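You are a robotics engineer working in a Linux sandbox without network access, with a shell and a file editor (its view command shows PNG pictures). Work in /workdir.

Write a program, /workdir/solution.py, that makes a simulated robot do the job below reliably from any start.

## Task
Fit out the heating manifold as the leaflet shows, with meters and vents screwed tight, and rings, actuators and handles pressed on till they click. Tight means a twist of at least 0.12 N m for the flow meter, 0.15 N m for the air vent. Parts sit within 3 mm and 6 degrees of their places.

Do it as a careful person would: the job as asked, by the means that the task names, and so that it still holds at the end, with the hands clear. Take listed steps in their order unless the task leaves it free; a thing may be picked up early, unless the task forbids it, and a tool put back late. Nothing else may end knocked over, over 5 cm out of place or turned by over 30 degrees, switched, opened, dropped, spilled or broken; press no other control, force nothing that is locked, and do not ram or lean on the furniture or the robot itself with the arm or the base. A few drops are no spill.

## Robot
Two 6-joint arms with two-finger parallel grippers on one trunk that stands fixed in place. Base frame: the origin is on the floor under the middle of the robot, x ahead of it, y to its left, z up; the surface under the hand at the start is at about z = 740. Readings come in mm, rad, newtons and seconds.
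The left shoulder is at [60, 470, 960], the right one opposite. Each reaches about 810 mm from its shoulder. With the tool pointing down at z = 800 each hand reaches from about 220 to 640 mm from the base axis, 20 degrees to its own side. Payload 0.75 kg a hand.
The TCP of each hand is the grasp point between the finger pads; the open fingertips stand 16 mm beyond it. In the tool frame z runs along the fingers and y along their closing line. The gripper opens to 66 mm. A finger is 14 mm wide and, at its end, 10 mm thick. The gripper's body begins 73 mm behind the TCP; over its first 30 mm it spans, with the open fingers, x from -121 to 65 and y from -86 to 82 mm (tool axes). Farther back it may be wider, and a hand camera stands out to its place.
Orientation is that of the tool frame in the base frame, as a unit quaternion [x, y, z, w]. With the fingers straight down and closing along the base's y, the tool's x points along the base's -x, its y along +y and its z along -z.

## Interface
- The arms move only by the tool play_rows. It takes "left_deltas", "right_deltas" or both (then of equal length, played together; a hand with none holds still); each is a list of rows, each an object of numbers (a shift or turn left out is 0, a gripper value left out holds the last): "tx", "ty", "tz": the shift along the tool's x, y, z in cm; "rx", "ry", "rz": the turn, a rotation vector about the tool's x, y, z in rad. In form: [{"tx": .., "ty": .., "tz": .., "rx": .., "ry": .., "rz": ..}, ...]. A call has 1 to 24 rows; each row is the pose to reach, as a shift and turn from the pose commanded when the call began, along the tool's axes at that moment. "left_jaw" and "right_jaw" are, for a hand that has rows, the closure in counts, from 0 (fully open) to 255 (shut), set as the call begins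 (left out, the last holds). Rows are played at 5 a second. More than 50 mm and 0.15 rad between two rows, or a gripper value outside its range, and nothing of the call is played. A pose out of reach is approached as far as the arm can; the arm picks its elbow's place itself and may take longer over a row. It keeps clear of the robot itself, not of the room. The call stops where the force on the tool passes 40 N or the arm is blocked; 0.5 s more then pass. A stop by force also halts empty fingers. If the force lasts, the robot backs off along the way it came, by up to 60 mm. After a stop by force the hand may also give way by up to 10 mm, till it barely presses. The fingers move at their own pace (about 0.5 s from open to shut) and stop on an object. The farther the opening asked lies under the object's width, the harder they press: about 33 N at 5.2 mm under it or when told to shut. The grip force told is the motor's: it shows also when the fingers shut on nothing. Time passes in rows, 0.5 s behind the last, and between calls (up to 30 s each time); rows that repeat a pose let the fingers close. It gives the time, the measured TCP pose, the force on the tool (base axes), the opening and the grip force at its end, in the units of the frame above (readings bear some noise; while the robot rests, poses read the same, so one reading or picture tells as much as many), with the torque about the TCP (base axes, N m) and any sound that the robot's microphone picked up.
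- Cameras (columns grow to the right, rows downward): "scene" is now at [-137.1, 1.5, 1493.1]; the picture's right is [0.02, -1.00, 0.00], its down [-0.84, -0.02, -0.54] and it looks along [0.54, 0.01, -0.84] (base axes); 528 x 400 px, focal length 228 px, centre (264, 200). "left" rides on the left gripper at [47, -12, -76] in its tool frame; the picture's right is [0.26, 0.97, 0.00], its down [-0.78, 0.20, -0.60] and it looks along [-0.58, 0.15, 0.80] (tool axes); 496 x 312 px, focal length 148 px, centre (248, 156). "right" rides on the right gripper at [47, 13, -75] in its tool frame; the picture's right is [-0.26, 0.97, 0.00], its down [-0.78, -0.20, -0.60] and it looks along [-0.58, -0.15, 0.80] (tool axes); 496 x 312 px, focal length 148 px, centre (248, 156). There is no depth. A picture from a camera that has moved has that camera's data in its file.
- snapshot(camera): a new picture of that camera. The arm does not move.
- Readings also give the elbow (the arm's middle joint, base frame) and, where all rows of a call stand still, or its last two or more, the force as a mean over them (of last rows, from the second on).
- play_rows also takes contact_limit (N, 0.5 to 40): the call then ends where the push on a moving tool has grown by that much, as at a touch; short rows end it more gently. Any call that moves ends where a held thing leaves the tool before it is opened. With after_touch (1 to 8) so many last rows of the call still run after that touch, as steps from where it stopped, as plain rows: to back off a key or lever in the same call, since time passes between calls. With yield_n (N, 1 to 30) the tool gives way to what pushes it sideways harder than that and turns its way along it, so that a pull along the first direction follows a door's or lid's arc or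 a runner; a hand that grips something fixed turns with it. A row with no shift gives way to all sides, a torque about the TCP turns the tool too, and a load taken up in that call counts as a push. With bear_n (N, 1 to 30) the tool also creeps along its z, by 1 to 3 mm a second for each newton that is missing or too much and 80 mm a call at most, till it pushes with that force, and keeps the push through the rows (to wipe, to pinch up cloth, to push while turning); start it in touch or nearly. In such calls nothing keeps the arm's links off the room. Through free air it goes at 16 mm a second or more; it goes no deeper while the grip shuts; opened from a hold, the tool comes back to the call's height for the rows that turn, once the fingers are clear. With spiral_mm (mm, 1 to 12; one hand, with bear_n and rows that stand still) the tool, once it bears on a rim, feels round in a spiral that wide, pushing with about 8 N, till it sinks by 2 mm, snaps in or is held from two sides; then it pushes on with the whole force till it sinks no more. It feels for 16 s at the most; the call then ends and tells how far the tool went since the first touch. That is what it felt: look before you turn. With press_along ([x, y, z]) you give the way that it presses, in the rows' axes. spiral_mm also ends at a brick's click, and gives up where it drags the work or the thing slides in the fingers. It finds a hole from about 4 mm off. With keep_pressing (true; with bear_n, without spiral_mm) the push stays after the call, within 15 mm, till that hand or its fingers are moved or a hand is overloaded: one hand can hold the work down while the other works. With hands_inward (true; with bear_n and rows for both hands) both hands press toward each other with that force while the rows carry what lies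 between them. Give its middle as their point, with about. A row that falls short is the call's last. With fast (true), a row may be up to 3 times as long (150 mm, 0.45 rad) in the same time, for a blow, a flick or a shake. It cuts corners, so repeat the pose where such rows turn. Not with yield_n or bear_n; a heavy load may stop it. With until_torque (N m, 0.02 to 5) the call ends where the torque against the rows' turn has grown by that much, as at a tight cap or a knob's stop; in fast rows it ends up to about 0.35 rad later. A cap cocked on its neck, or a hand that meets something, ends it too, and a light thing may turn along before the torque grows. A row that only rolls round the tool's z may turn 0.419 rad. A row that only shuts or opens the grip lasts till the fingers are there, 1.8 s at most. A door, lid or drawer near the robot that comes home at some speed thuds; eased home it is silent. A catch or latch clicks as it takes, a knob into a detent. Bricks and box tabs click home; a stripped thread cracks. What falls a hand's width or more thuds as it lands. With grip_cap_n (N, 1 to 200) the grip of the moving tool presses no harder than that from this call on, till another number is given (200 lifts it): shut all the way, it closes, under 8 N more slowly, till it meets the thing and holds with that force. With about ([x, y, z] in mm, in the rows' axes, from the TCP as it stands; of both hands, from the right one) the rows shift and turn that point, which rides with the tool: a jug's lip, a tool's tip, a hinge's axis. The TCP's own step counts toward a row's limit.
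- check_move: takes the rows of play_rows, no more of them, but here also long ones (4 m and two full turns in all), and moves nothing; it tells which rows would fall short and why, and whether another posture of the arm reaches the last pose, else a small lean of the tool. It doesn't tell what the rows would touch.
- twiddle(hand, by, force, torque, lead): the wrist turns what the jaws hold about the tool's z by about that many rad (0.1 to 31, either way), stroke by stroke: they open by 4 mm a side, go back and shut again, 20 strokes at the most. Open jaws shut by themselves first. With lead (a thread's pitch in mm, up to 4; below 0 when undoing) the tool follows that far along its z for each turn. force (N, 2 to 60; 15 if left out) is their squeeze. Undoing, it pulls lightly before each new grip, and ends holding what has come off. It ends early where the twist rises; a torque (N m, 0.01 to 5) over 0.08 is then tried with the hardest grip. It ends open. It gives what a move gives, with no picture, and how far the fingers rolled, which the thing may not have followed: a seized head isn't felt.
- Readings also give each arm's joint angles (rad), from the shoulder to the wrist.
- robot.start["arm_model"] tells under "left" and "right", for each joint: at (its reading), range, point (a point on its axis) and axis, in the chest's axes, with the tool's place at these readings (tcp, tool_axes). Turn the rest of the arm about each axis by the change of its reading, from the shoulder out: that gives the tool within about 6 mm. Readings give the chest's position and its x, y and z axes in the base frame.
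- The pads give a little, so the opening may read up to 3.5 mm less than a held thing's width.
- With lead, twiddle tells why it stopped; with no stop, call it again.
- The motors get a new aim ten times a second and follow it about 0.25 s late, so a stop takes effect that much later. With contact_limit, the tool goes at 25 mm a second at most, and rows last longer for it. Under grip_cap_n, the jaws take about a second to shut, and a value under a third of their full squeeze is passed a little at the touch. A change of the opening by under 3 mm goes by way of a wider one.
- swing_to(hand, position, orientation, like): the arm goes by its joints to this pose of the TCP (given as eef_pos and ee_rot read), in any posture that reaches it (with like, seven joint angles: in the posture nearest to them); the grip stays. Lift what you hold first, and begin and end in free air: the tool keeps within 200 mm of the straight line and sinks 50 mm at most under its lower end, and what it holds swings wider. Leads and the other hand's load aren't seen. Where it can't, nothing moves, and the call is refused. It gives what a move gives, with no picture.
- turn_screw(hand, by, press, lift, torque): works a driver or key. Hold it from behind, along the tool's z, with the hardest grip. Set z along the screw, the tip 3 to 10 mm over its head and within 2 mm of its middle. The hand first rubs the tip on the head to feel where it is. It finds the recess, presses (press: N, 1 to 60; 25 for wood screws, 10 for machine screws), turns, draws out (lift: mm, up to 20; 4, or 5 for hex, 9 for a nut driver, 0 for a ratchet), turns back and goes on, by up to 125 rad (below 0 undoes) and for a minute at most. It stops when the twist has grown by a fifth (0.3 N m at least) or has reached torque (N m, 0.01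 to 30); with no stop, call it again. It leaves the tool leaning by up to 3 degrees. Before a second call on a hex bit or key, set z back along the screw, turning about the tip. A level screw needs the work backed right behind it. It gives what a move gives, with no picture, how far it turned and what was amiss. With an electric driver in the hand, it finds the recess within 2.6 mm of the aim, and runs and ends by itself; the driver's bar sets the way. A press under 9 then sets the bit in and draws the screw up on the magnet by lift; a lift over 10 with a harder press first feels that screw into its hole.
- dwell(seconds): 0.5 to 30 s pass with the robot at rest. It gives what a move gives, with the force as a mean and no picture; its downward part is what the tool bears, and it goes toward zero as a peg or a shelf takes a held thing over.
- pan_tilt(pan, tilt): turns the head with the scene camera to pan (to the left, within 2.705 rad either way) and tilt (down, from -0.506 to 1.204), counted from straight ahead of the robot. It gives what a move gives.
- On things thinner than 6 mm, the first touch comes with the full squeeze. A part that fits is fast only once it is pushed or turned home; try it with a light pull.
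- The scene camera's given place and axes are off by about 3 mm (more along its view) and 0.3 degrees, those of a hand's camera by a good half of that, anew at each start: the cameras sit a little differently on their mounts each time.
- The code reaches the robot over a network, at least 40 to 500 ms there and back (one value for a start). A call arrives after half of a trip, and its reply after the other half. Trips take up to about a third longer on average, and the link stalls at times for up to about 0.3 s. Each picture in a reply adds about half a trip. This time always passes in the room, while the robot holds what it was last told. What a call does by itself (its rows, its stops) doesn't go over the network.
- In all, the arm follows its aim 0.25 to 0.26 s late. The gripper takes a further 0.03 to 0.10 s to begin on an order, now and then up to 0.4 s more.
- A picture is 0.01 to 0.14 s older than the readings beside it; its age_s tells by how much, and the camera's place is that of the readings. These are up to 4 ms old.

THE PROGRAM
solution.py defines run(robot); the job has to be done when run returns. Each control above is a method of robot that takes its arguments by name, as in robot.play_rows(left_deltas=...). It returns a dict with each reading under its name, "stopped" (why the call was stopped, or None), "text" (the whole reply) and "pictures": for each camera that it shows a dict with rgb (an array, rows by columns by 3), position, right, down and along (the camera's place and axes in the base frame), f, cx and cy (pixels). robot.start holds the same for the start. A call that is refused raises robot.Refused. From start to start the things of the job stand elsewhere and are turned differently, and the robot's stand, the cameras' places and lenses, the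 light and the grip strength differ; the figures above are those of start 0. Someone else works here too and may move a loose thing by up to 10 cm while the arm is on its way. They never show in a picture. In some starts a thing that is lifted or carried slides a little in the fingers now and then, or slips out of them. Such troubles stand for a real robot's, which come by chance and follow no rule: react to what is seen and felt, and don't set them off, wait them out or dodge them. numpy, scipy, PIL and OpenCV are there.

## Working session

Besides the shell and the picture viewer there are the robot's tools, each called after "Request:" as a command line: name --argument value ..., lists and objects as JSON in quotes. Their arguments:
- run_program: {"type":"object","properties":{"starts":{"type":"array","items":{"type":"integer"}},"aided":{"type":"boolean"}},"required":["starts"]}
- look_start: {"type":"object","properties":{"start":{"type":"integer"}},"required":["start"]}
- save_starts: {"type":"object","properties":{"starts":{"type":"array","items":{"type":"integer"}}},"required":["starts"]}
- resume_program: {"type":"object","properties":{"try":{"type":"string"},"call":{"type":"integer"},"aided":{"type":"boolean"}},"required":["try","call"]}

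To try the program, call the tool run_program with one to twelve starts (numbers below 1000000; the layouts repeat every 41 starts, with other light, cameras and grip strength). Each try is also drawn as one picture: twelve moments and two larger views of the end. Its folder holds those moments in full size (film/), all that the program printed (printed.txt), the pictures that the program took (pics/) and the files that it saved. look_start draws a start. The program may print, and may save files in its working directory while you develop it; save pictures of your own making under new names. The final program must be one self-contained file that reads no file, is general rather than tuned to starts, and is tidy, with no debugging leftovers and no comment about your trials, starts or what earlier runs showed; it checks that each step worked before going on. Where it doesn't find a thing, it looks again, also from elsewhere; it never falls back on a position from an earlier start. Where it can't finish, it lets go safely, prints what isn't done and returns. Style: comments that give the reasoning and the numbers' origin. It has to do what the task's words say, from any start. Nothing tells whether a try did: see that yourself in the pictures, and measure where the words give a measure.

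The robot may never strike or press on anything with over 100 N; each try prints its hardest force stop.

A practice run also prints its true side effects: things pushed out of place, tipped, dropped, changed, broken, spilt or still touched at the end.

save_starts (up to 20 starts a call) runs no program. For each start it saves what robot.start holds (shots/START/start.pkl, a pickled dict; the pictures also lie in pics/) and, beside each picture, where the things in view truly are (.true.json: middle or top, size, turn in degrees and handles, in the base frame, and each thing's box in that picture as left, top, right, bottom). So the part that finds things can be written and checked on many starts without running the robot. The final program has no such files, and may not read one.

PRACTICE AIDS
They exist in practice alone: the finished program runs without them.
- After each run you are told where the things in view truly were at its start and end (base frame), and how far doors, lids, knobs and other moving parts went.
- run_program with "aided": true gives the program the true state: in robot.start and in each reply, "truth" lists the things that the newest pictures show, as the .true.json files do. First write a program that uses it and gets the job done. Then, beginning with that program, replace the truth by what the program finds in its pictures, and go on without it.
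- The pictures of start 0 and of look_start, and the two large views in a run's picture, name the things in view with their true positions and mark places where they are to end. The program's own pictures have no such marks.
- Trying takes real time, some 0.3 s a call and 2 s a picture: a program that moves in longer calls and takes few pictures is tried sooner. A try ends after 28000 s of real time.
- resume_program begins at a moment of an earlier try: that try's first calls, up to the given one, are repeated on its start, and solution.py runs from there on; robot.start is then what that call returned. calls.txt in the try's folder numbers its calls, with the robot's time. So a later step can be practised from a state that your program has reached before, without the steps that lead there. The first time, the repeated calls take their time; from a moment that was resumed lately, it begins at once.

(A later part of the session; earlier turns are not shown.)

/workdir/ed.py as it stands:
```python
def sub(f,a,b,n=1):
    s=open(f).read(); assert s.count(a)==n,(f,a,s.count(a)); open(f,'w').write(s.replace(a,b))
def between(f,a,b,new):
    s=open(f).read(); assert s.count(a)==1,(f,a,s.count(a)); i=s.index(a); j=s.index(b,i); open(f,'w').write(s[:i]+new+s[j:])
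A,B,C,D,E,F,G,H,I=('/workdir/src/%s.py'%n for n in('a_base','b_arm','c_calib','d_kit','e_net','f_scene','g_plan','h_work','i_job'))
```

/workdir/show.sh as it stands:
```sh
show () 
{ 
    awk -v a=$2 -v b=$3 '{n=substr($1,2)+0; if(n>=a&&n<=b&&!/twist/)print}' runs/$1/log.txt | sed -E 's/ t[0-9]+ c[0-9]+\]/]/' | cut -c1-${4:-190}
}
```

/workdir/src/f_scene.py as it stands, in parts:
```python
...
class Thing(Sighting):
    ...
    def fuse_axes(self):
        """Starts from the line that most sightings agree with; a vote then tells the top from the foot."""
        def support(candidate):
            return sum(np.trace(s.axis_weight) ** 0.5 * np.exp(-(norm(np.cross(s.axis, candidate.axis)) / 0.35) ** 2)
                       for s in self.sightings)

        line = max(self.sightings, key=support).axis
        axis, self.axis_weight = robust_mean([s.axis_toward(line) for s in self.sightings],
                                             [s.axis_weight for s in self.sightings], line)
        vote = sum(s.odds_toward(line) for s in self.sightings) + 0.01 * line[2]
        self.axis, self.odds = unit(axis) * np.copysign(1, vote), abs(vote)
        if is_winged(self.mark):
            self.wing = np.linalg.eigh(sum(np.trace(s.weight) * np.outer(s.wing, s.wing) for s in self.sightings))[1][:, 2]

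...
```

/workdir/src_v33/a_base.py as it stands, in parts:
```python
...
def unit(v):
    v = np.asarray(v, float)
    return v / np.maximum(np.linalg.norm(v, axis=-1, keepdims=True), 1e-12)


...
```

```bash
cd /workdir; python - <<'E'
from ed import *
sub(F,"self.axis, self.odds = unit(axis) * np.copysign(1, vote), abs(vote)","self.axis, self.odds = unit(-axis if vote < 0 else axis), abs(vote)")
E
. ./show.sh; show 031_start223 335 400 180; echo; grep -E "^(37[2-8]) " runs/031_start223/calls.log | cut -c1-260; echo; show 031_start229 1000 1060 180;  echo; show 031_start138 545 600 180
```

```text
[337 p65]    release w 13.8 slid [0.5 0.8] 1.1 true-est [-0.1 -2.7 -0.1] tilt 1 0
[339 p65] flow meter on the red bar at -50: the right arm goes for the flow meter at [316.  38. 790.]
[353 p68]    aim  marks 3 [ 404.58 -339.78  269.6 ] w 14.0 slid [-2.8  7.1] 7.2 true-est [-4.1 -7.5  6.1] tilt 0 7
[355 p69]    aim  marks 5 [ 404.44 -339.86  269.47] w 14.0 slid [-3.7  8.9] 14.5 true-est [-8.6 -7.2  6.9] tilt 7 8
[364 p69]    over left 14.9 F [-1.  0. -1.] w 14.0 slid [-3.7  8.9] 14.5 true-est [-8.9 -7.5  6.1] tilt 14 0
[365 p69]    stage 8 left 6.3 F [ 1. -0.  0.] w 14.0 slid [-3.7  8.9] 14.5 true-est [-8.7 -7.1  5.7] tilt 14 0
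[366 p69]    stage 5 left 3.2 F [-2.  0. -1.] w 14.0 slid [-3.7  8.9] 14.5 true-est [-9.2 -7.7  5.8] tilt 14 0
[366 p69]    release w 14.0 slid [-3.7  8.9] 14.5 true-est [-9.2 -7.7  5.8] tilt 14 0
[370 p70]    inspect seen 1.00 out -6.3 sd 1.6 off 6.4 tilt 12 [-10.6  -7.5   7. ] 15
[378 p71] the fingers missed the flow meter on the red bar at -50
[385 p73]    inspect seen 1.00 out 4.3 sd 1.5 off 0.1 tilt 2 [-2.6 -3.7  5. ] 0

372 773.2 play_rows {'right_deltas': 1, 'right_jaw': 0} 31.6 65.9 [332.7, 499.2, 1061.6] [451.6, -296.8, 943.1] [0.9, -0.5, -0.4] [-1.9, -1.2, -0.4] 
373 None snapshot {'camera': 'right'}
374 774.9 play_rows {'right_deltas': 1, 'right_jaw': 149} 31.6 27.8 [332.7, 499.2, 1061.7] [451.8, -296.7, 943.2] [-0.2, 0.1, -0.2] [-0.6, 0.0, 0.2] 
375 776.3 play_rows {'right_deltas': 3, 'right_jaw': 149} 31.6 27.8 [332.6, 499.2, 1061.7] [450.5, -296.4, 934.2] [0.1, 0.0, -0.1] [0.5, -0.3, 0.9] 
376 778.4 play_rows {'right_deltas': 9, 'right_jaw': 149} 31.6 27.7 [332.6, 499.2, 1061.7] [463.1, -289.5, 933.1] [0.1, -0.7, 0.2] [-0.7, 0.1, 4.0] stops so far: 1, the hardest at 45 N stopped in row 7 (right hand): the force on the tool passed its limit at 45
377 779.6 play_rows {'right_deltas': 1, 'right_jaw': 255} 31.6 0.0 [332.6, 499.2, 1061.7] [463.0, -289.6, 933.2] [0.5, 0.3, 1.0] [0.8, 1.0, 0.3] stops so far: 1, the hardest at 45 N
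378 780.8 play_rows {'right_deltas': 1, 'right_jaw': 149} 31.6 27.0 [332.6, 499.2, 1061.7] [463.2, -289.5, 933.2] [1.0, -0.3, 0.4] [-0.3, -0.3, 0.7] stops so far: 1, the hardest at 45 N

[1004 p168] DONE air vent on the red bar at 100 [-4.1 -2.5  0. ] 0
[1004 p168] air vent on the blue bar at 100: the right arm goes for the air vent at [452. 163. 788.]
[1024 p171]    aim  marks 6 [ 453.55 -291.97  268.66] w 29.9 slid [-1.   0.6] 1.1 true-est [-5.5 -4.3 -0.6] tilt 2 1
[1026 p172]    aim  marks 2 [ 453.78 -292.16  268.69] w 29.9 slid [-1.7  4.4] 10.2 true-est [-5.7 -7.9  1.5] tilt 2 9
[1032 p172]    over left 19.1 F [ 2. -2. -3.] w 29.9 slid [-1.7  4.4] 10.2 true-est [-5.9 -7.7  0.9] tilt 10 0
[1033 p172]    stage 8 left 8.0 F [1. 0. 0.] w 29.9 slid [-1.7  4.4] 10.2 true-est [-5.7 -7.9  1. ] tilt 10 0
[1034 p172]    stage 4 left 5.2 F [-2. -0.  4.] w 29.9 slid [-1.7  4.4] 10.2 true-est [-5.  -7.2  0.8] tilt 10 0
[1034 p172]    release w 29.9 slid [-1.7  4.4] 10.2 true-est [-5.  -7.2  0.8] tilt 10 0
[1039 p173]    inspect seen 1.00 out 4.6 sd 1.5 off 10.7 tilt 10 [-5.4 -6.7  5. ] 10
[1047 p174] the fingers missed the air vent on the blue bar at 100
[1053 p176]    inspect seen 1.00 out 4.8 sd 1.5 off 0.2 tilt 1 [-4.6 -1.9  4. ] 0

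[547 p106]    inspect seen 1.00 out 3.5 sd 1.5 off 0.7 tilt 4 [7.7 6.  5. ] 0
[581 p107] the fingers missed the flow meter on the red bar at -50
[587 p109]    inspect seen 1.00 out 1.0 sd 1.6 off 0.1 tilt 2 [7.4 6.2 2. ] 0
```

```bash
cd /workdir; grep -E "^(54[7-9]|55[0-9]|57[6-9]|58[01]) " runs/031_start138/calls.log | cut -c1-230; awk '{n=substr($1,2)+0; if(n>=547&&n<=600)print}' runs/031_start138/log.txt | cut -c1-120 | head -30;  awk '{n=substr($1,2)+0; if(n>=140&&n<=230)print}' runs/031_start135/log.txt | cut -c1-120 | head -50; cat ml/b31.log ml/b33.log
```

```text
547 None snapshot {'camera': 'right'}
548 1115.3 play_rows {'right_deltas': 23, 'right_jaw': 0} 65.9 65.8 [323.7, 504.8, 1061.1] [486.9, -246.0, 951.2] [0.3, 0.1, 0.1] [-2.6, -1.5, -0.6] 
549 1117.4 play_rows {'right_deltas': 7, 'right_jaw': 0} 65.9 65.8 [323.7, 504.8, 1061.1] [497.8, -240.2, 947.2] [0.6, -1.0, -0.2] [-2.4, -0.7, -0.3] 
550 None snapshot {'camera': 'right'}
551 1118.8 play_rows {'right_deltas': 1, 'right_jaw': 149} 65.9 27.9 [323.7, 504.8, 1061.1] [498.7, -239.2, 946.6] [-1.1, 0.6, 0.1] [-1.9, -1.6, 0.3] 
552 1120.1 play_rows {'right_deltas': 3, 'right_jaw': 149} 65.9 27.9 [323.7, 504.8, 1061.1] [498.2, -239.5, 936.9] [-0.4, 0.1, -0.3] [1.0, 0.0, 1.1] 
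553 1122.6 play_rows {'right_deltas': 9, 'right_jaw': 149} 65.9 27.9 [323.7, 504.8, 1061.1] [498.1, -239.7, 885.3] [-0.4, 1.3, -0.4] [0.5, -0.3, 0.6] 
554 1123.8 play_rows {'right_deltas': 3, 'right_jaw': 149} 65.9 27.9 [323.7, 504.8, 1061.1] [496.9, -240.4, 883.2] [0.2, 0.3, 0.5] [-2.7, -2.1, 0.4] 
555 1125.1 play_rows {'right_deltas': 3, 'right_jaw': 149} 65.9 27.9 [323.7, 504.8, 1061.1] [499.1, -239.5, 884.8] [-0.1, 0.6, 0.3] [0.8, 0.5, -0.7] 
556 1126.2 play_rows {'right_deltas': 1, 'right_jaw': 255} 65.9 18.9 [323.7, 504.8, 1061.1] [499.7, -238.9, 885.8] [0.1, 0.7, 0.7] [0.6, -0.1, 0.7] 
557 1128.7 play_rows {'right_deltas': 9, 'right_jaw': 255, 'until_torque': 0.12} 65.9 18.9 [323.7, 504.8, 1061.1] [499.0, -239.1, 887.9] [0.0, -0.1, 0.5] [-1.3, -1.3, -1.6] 
558 1129.8 play_rows {'right_deltas': 1, 'right_jaw': 149} 65.9 27.5 [323.7, 504.8, 1061.1] [500.9, -238.1, 888.6] [0.1, 0.0, -0.4] [0.6, 0.8, -1.8] 
559 1131.9 play_rows {'right_deltas': 7, 'right_jaw': 149} 65.9 27.5 [323.7, 504.9, 1061.1] [501.3, -238.2, 889.1] [0.3, 0.3, 1.1] [1.3, 0.7, -0.3] 
576 1167.0 play_rows {'right_deltas': 1, 'right_jaw': 255} 65.9 18.8 [323.7, 504.9, 1061.1] [502.9, -238.9, 892.9] [0.0, 0.0, -0.3] [0.5, 0.0, -0.4] 
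577 1170.2 play_rows {'right_deltas': 9, 'right_jaw': 255, 'until_torque': 0.12} 65.9 18.9 [323.7, 504.9, 1061.1] [495.4, -242.1, 891.5] [-0.5, -0.2, 0.1] [-9.9, -4.3, 5.5] 
578 1171.3 play_rows {'right_deltas': 1, 'right_jaw': 149} 65.9 27.6 [323.7, 504.9, 1061.1] [501.5, -238.9, 893.6] [-0.2, -0.8, -0.2] [-1.1, 0.0, -0.4] 
579 1173.4 play_rows {'right_deltas': 7, 'right_jaw': 149} 65.9 27.6 [323.7, 504.9, 1061.1] [503.3, -237.9, 893.9] [-0.8, -0.1, 0.0] [1.2, 0.1, -0.9] 
580 1174.5 play_rows {'right_deltas': 1, 'right_jaw': 255} 65.9 13.8 [323.7, 504.9, 1061.1] [503.5, -239.2, 895.2] [-0.4, 0.3, 0.1] [1.3, 2.0, 3.2] 
581 1175.6 play_rows {'right_deltas': 1, 'right_jaw': 149} 65.9 27.0 [323.7, 504.9, 1061.1] [502.6, -239.7, 895.0] [-0.1, 0.3, -0.5] [-0.8, 0.4, -0.8] 
[547 p106 t1110 c54]    inspect seen 1.00 out 3.5 sd 1.5 off 0.7 tilt 4 [7.7 6.  5. ] 0
[557 p107 t1129 c54] twist 2.53 0.02 None 26.9 (46.0, 883.0)
[561 p107 t1137 c54] twist 5.07 0.08 None 26.9 (-99.0, 880.0)
[565 p107 t1146 c54] twist 7.62 0.04 None 27.2 (116.0, 879.0)
[569 p107 t1155 c54] twist 10.15 0.05 None 26.9 (-23.0, 879.0)
[573 p107 t1163 c54] twist 12.69 0.04 None 26.9 (-167.0, 878.0)
[577 p107 t1170 c54] twist 15.22 0.1 None 27.0 (58.0, 878.0)
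[581 p107 t1176 c54] the fingers missed the flow meter on the red bar at -50
[587 p109 t1187 c55]    inspect seen 1.00 out 1.0 sd 1.6 off 0.1 tilt 2 [7.4 6.2 2. ] 0
[597 p110 t1208 c55] twist 17.0 0.08 None 26.9 (-43.0, 877.0)
[140 p41 t290 c32] twist 10.74 0.07 None 19.6 (84.0, 878.0)
[144 p41 t297 c32] twist 13.43 0.07 None 20.2 (-69.0, 877.0)
[148 p41 t306 c32] twist 16.11 0.09 None 19.9 (138.0, 877.0)
[152 p41 t318 c32] twist 18.79 0.09 None 20.2 (-14.0, 876.0)
[156 p41 t324 c32] twist 19.21 -0.14 STOP 19.6 (-28.0, 876.0)
[158 p41 t326 c32] twist 19.31 0.21 None 20.1 (-31.0, 876.0)
[159 p41 t327 c32] twist 19.43 0.19 None 19.6 (-32.0, 876.0)
[160 p41 t328 c32] twist 19.56 0.11 None 20.0 (-32.0, 876.0)
[161 p41 t329 c32] twist 19.67 0.21 None 20.0 (-32.0, 876.0)
[162 p41 t330 c32] twist 19.79 0.17 None 20.0 (-32.0, 876.0)
[166 p41 t334 c32] twist 19.9 0.18 None 20.0 (-32.0, 876.0)
[167 p41 t335 c32] twist 20.01 0.2 None 20.5 (-33.0, 876.0)
[168 p41 t336 c32] twist 20.14 0.14 None 19.6 (-32.0, 876.0)
[169 p41 t337 c32] twist 20.26 0.14 None 19.7 (-32.0, 876.0)
[170 p41 t338 c32] twist 20.37 0.24 None 20.3 (-33.0, 876.0)
[171 p41 t339 c32] twist 20.5 0.12 None 19.9 (-32.0, 876.0)
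[175 p41 t343 c32] twist 20.61 0.17 None 20.0 (-32.0, 876.0)
[176 p41 t344 c32] twist 20.72 0.2 None 19.7 (-33.0, 876.0)
[177 p41 t345 c32] twist 20.85 0.14 None 20.2 (-33.0, 876.0)
[178 p41 t346 c32] twist 20.96 0.19 None 19.9 (-33.0, 876.0)
[179 p41 t347 c32] twist 21.08 0.22 None 20.0 (-33.0, 876.0)
[180 p41 t347 c32] twist 21.21 0.19 None 19.1 (-33.0, 876.0)
[184 p41 t352 c32] twist 21.31 0.21 None 20.2 (-33.0, 876.0)
[185 p41 t352 c32] twist 21.43 0.19 None 19.8 (-33.0, 876.0)
[186 p41 t353 c32] twist 21.56 0.12 None 19.3 (-33.0, 876.0)
[187 p41 t354 c32] twist 21.67 0.18 None 19.9 (-33.0, 876.0)
[188 p41 t355 c32] twist 21.79 0.23 None 20.1 (-33.0, 876.0)
[189 p41 t356 c32] twist 21.91 0.16 None 19.5 (-33.0, 876.0)
[192 p41 t360 c32] the flow meter on the red bar at 50 doesn't get tight
[197 p43 t370 c33]    inspect seen 1.00 out 0.2 sd 1.5 off 0.2 tilt 0 [2.6 1.4 0. ] 0
[205 p44 t387 c33] twist 22.04 -0.16 STOP 19.9 (-33.0, 876.0)
[207 p44 t388 c33] twist 22.15 0.19 None 19.9 (-34.0, 876.0)
[208 p44 t389 c33] twist 22.26 0.16 None 20.6 (-34.0, 876.0)
[209 p44 t390 c33] twist 22.39 0.18 None 19.8 (-34.0, 876.0)
[210 p44 t391 c33] twist 22.51 0.25 None 20.2 (-34.0, 876.0)
[211 p44 t392 c33] twist 22.62 0.23 None 20.0 (-34.0, 876.0)
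[215 p44 t396 c33] twist 22.73 0.19 None 20.3 (-34.0, 876.0)
[216 p44 t397 c33] twist 22.85 0.19 None 19.8 (-34.0, 876.0)
[217 p44 t398 c33] twist 22.97 0.16 None 20.1 (-34.0, 876.0)
[218 p44 t399 c33] twist 23.09 0.16 None 20.1 (-34.0, 876.0)
[219 p44 t400 c33] twist 23.21 0.24 None 20.2 (-34.0, 876.0)
[220 p44 t400 c33] twist 23.33 0.18 None 20.1 (-34.0, 876.0)
[222 p44 t403 c33] DONE flow meter on the red bar at 50 [2.5 1.5 0. ] 0
[222 p44 t403 c36] flow meter on the red bar at 0: the left arm goes for the flow meter at [324. 348. 776.]cat: ml/b31.log: No such file or directory
cat: ml/b33.log: No such file or directory
```

```bash
cd /workdir; . ./show.sh; show 031_start140 495 560 170; grep -E "^(52[0-6]) " runs/031_start140/calls.log | cut -c1-250; for r in 033_start173 033_start269; do n=$(grep -m1 "stopped in" runs/$r/calls.log | cut -d' ' -f1); echo $r $n; show $r $((n-25)) $((n+10)) 170;  grep -E "^($((n-2))|$((n-1))|$n) " runs/$r/calls.log | cut -c1-300; done; cat ml/b31.log ml/b33.log
```

```text
[508 p73]    aim  marks 7 [ 449.12 -295.    269.69] w 28.8 slid [ 0.9 -0.4] 2.0 true-est [ 2.9  0.5 -0.5] tilt 0 2
[510 p74]    aim  marks 5 [ 449.24 -294.96  269.68] w 28.8 slid [ 1.  -0.4] 1.9 true-est [ 3.3  1.1 -0.5] tilt 2 0
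[518 p74]    over left 53.0 F [-3. -3. -1.] w 28.8 slid [ 1.  -0.4] 1.9 true-est [2.8 0.9 0. ] tilt 2 0
[519 p74]    stage 45 left 46.2 F [1. 0. 0.] w 28.8 slid [ 1.  -0.4] 1.9 true-est [ 3.5  0.8 -0.2] tilt 2 0
[520 p74]    stage 9 left 10.3 F [1. 1. 1.] w 28.8 slid [ 1.  -0.4] 1.9 true-est [ 3.1  1.1 -0.3] tilt 2 0
[521 p74]    stage 0 left 1.5 F [1. 1. 2.] w 28.8 slid [ 1.  -0.4] 1.9 true-est [ 2.8  1.  -0.5] tilt 2 0
[522 p74]    push 14 left -0.1 F [-6. -2. 16.] w 28.8 slid [ 1.  -0.4] 1.9 true-est [2.6 1.3 0.1] tilt 2 1
[522 p74]    release w 28.8 slid [ 1.  -0.4] 1.9 true-est [2.6 1.3 0.1] tilt 2 1
[525 p74] DONE lock ring on the red bar at -50 [2.5 1.3 0. ] 0
[525 p74] valve insert on the blue bar at 50: the left arm goes for the valve insert at [382.  42. 769.]
[540 p77]    release w 21.5 slid [-0.4  0.5] 1.5 true-est [4.4 3.5 0.8] tilt 2 0
[542 p77] valve insert on the blue bar at 50: the right arm goes for the valve insert at [348.   6. 770.]
[560 p80]    aim  marks 3 [ 448.82 -295.09  269.59] w 21.7 slid [-1.2  0.5] 0.0 true-est [2.4 0.3 0.2] tilt 1 0
520 945.1 play_rows {'right_deltas': 9, 'right_jaw': 255} 46.6 28.8 [329.4, 505.2, 1060.9] [499.7, -242.7, 888.2] [0.0, 0.0, -0.2] [0.6, 0.9, 0.8] 
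521 947.0 play_rows {'right_deltas': 6, 'right_jaw': 255} 46.6 28.8 [329.3, 505.2, 1061.0] [500.1, -242.6, 879.4] [0.6, 0.3, -0.3] [1.2, 1.3, 1.8] 
522 948.9 play_rows {'right_deltas': 6, 'right_jaw': 255, 'bear_n': 14, 'press_along': [-0.033934756212748114, 0.0006286888300102756, 0.9994238525626333]} 46.6 28.8 [329.3, 505.2, 1061.0] [500.2, -241.9, 877.8] [0.7, -0.9, 0.3] [-5.7, -2.4, 16.4] hea
523 949.8 swing_to {'hand': 'right'} 46.6 28.8 [329.3, 505.2, 1061.0] [499.9, -242.0, 878.1] [0.9, 0.4, 0.6] [-1.9, -0.4, -3.2] 
524 950.7 play_rows {'right_deltas': 1, 'right_jaw': 89} 46.6 42.4 [329.3, 505.2, 1061.0] [500.6, -241.6, 878.2] [-0.4, 0.9, 0.5] [2.0, 1.3, -0.3] heard: pop
525 952.6 play_rows {'right_deltas': 6, 'right_jaw': 89} 46.6 42.4 [329.3, 505.2, 1061.0] [499.2, -242.6, 948.5] [0.6, 0.0, 0.3] [-0.1, -0.5, -1.6] 
526 958.2 play_rows {'right_deltas': 16, 'right_jaw': 89} 46.6 42.4 [329.2, 505.3, 1061.1] [331.9, -493.8, 1058.9] [1.2, 0.1, -0.5] [1.7, -0.2, 0.5] 
033_start173 374
[354 p87]    lies inlet cap want 180 let go at 119 true 180 seen 0 off 5 turned 0
[354 p87] shuffle valve insert [623. 276. 756.] tilt 0
[374 p90] the way was stopped: stopped in row 2 (left hand): the force on the tool passed its limit at 52 N (the readings are from after the stop); the commanded pose is 
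372 780.9 play_rows {'left_deltas': 23, 'left_jaw': 255} 21.8 53.7 [414.9, 236.3, 897.6] [332.8, -497.0, 1060.3] [-2.8, 1.1, 0.7] [0.2, 0.6, 0.9] 
373 786.1 play_rows {'left_deltas': 23, 'left_jaw': 255} 21.8 53.7 [362.6, 250.8, 819.3] [332.7, -497.0, 1060.3] [-7.3, 5.9, 30.5] [0.0, -0.6, -1.1] 
374 787.0 play_rows {'left_deltas': 3, 'left_jaw': 255} 21.8 53.7 [362.4, 250.6, 819.5] [332.7, -497.1, 1060.3] [-0.4, 1.0, 2.3] [0.5, -0.2, 0.5] stops so far: 1, the hardest at 52 N stopped in row 2 (left hand): the force on the tool passed its limit at 52 N (the readings are from after the stop); 
033_start269 225
[204 p54]    lies actuator want 180 let go at 88 true 180 seen 0 off 137 turned 0
[204 p54] shuffle thermometer [477. 108. 766.] tilt 56
[225 p57] the way was stopped: stopped in row 18 (left hand): the force on the tool passed its limit at 43 N (the readings are from after the stop); the commanded pose is
[232 p58]    release w 37.2 slid [-3.9 -6.6] 11.6 true-est [-2.7  2.6  1. ] tilt 57 56
223 None snapshot {'camera': 'left'}
224 466.1 play_rows {'left_deltas': 23, 'left_jaw': 255} 37.9 66.0 [462.6, 275.0, 878.3] [324.2, -495.6, 1059.6] [3.8, -2.0, -2.2] [-0.1, 0.1, 0.1] 
225 470.2 play_rows {'left_deltas': 18, 'left_jaw': 255} 37.2 66.0 [440.9, 333.6, 813.8] [324.2, -495.6, 1059.6] [-0.1, -0.8, 0.7] [0.5, 0.5, -0.3] stops so far: 1, the hardest at 43 N stopped in row 18 (left hand): the force on the tool passed its limit at 43 N (the readings are from after the stopcat: ml/b31.log: No such file or directory
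cat: ml/b33.log: No such file or directory
```

```bash
cd /workdir; grep -ho "heard: [a-z ,]*" runs/0[23]*/calls.log | sort | uniq -c | sort -rn | head -20; grep -l "heard:.*pop" runs/*/calls.log; grep -h -B2 "heard:.*pop" runs/0[23]*/calls.log | cut -c1-60,150-330 | head -40;  cat ml/b31.log ml/b33.log; ps aux | grep "python" | grep -v grep | cut -c1-200
```

```text
     97 heard: snap
     18 heard: snap stopped in row 
     12 heard: snap stops so far
      6 heard: thud
      5 heard: thud, thud
      3 heard: thud stopped in row 
      1 heard: pop
runs/031_start140/calls.log
522 948.9 play_rows {'right_deltas': 6, 'right_jaw': 255, 'b333]} 46.6 28.8 [329.3, 505.2, 1061.0] [500.2, -241.9, 877.8] [0.7, -0.9, 0.3] [-5.7, -2.4, 16.4] heard: snap
523 949.8 swing_to {'hand': 'right'} 46.6 28.8 [329.3, 505.2
524 950.7 play_rows {'right_deltas': 1, 'right_jaw': 89} 46.ard: pop
cat: ml/b33.log: No such file or directory
```

```bash
cd /workdir; . ./show.sh; grep -c "no room for the hand" runs/03[13]*/log.txt | grep -v ":0"; grep -h -B1 "no room for the hand" runs/031*/log.txt | sed -E 's/ t[0-9]+ c[0-9]+\]/]/' | cut -c1-150 | head -40; grep -n "doesn't sit" runs/031_start13[89]/log.txt | cut -c1-140
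```

```text
runs/031_start134/log.txt:1
runs/031_start136/log.txt:1
runs/031_start137/log.txt:7
runs/031_start138/log.txt:11
runs/031_start139/log.txt:4
runs/031_start223/log.txt:5
runs/031_start225/log.txt:1
runs/031_start229/log.txt:7
runs/033_start167/log.txt:3
runs/033_start168/log.txt:2
runs/033_start171/log.txt:5
runs/033_start172/log.txt:5
runs/033_start173/log.txt:1
runs/033_start179/log.txt:3
runs/033_start180/log.txt:1
runs/033_start269/log.txt:2
runs/033_start270/log.txt:2
runs/033_start273/log.txt:4
[176 p45] flow meter on the red bar at 0: the left arm goes for the flow meter at [341. 225. 765.]
[179 p46] there is no room for the hand
--
[1135 p154] blue handle on the blue bar at -153: the left arm goes for the blue handle at [364.  45. 765.]
[1139 p156] there is no room for the hand
--
[789 p115] actuator on the blue bar at -50: the left arm goes for the actuator at [635. 178. 766.]
[807 p118] there is no room for the hand
--
[858 p126]    aim  marks 4 [ 449.98 -298.31  267.91] w 38.4 slid [ 9.1 -2. ] 6.7 true-est [-0.2  2.1 -1.3] tilt 179 173
[858 p126] there is no room for the hand
--
[873 p128] actuator on the blue bar at -50: the left arm goes for the actuator at [405. -59. 766.]
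[878 p129] there is no room for the hand
--
[896 p133]    aim  marks 3 [ 450.2  -298.17  267.81] w 38.6 slid [ 0.1 -0.3] 2.9 true-est [ 1.   1.1 -0.6] tilt 179 177
[896 p133] there is no room for the hand
--
[1082 p200]    aim  marks 8 [ 449.84 -298.29  267.81] w 38.9 slid [1.1 0.7] 1.9 true-est [-0.3  1.5 -2.6] tilt 170 178
[1082 p200] there is no room for the hand
--
[1383 p299]    aim  marks 6 [ 450.14 -298.13  267.76] w 39.1 slid [0.9 0.1] 2.3 true-est [-1.5  0.  -0.3] tilt 179 178
[1383 p299] there is no room for the hand
--
[1930 p357] the inlet cap on the red bar at -187 stuck 4 mm short
[1934 p358] there is no room for the hand
--
[471 p93] flow meter on the red bar at -50: the right arm goes for the flow meter at [ 604. -439.  752.]
[475 p94] there is no room for the hand
--
[505 p98] flow meter on the red bar at -50: the right arm goes for the flow meter at [380.  30. 766.]
[510 p100] there is no room for the hand
--
[1346 p221] thermometer on the red bar at -100: the right arm goes for the thermometer at [478. -76. 757.]
[1348 p222] there is no room for the hand
[1350 p223] thermometer on the red bar at -100: the right arm goes for the thermometer at [481. -75. 756.]
[1352 p224] there is no room for the hand
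[1354 p225] thermometer on the red bar at -100: the right arm goes for the thermometer at [473. -76. 745.]
[1357 p226] there is no room for the hand
[1360 p227] thermometer on the red bar at -100: the right arm goes for the thermometer at [479. -78. 753.]
runs/031_start138/log.txt:10:[116 p40 t264 c24] the flow meter on the red bar at 50 doesn't sit in its place
runs/031_start138/log.txt:44:[263 p62 t543 c32] the flow meter on the red bar at 0 doesn't sit in its place
runs/031_start138/log.txt:379:[1862 p322 t3530 c129] the inlet cap on the red bar at -187 doesn't sit in its place
runs/031_start138/log.txt:416:[2030 p341 t3830 c132] the inlet cap on the blue bar at -187 doesn't sit in its place
runs/031_start139/log.txt:41:[180 p46 t378 c29] the flow meter on the red bar at 0 doesn't sit in its place
```

```bash
cd /workdir; pgrep -af "build.py|real.py|job33|fine.py|det.py"; cat ml/job33.sh; wc -l ml/b31.log ml/b33.log; tail -3 ml/b31.log ml/b33.log; wc -l src/*.py; df -h /workdir | tail -1
```

```text
12382 bash job33.sh
12389 bash job33.sh
cd /workdir/ml
A="031_start134 031_start135 031_start136 031_start137 031_start138 031_start139 031_start140 031_start223 031_start225 031_start228 031_start229 031_start232"
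B=$(ls ../runs | grep -E "^03[23]" | tr '\n' ' ')
(python real.py $A > real31.log 2>&1; python build.py $A > b31.log 2>&1) &
python real.py $B > real33.log 2>&1; python build.py $B > b33.log 2>&1; wait
0 ml/b31.log
0 total
   109 src/a_base.py
   310 src/b_arm.py
   107 src/c_calib.py
   129 src/d_kit.py
   176 src/e_net.py
   337 src/f_scene.py
   402 src/g_plan.py
   533 src/h_work.py
   204 src/i_job.py
  2307 total
/dev/vda        252G   11G   72G  13% /wc: ml/b33.log: No such file or directory
tail: option used in invalid context -- 3
```

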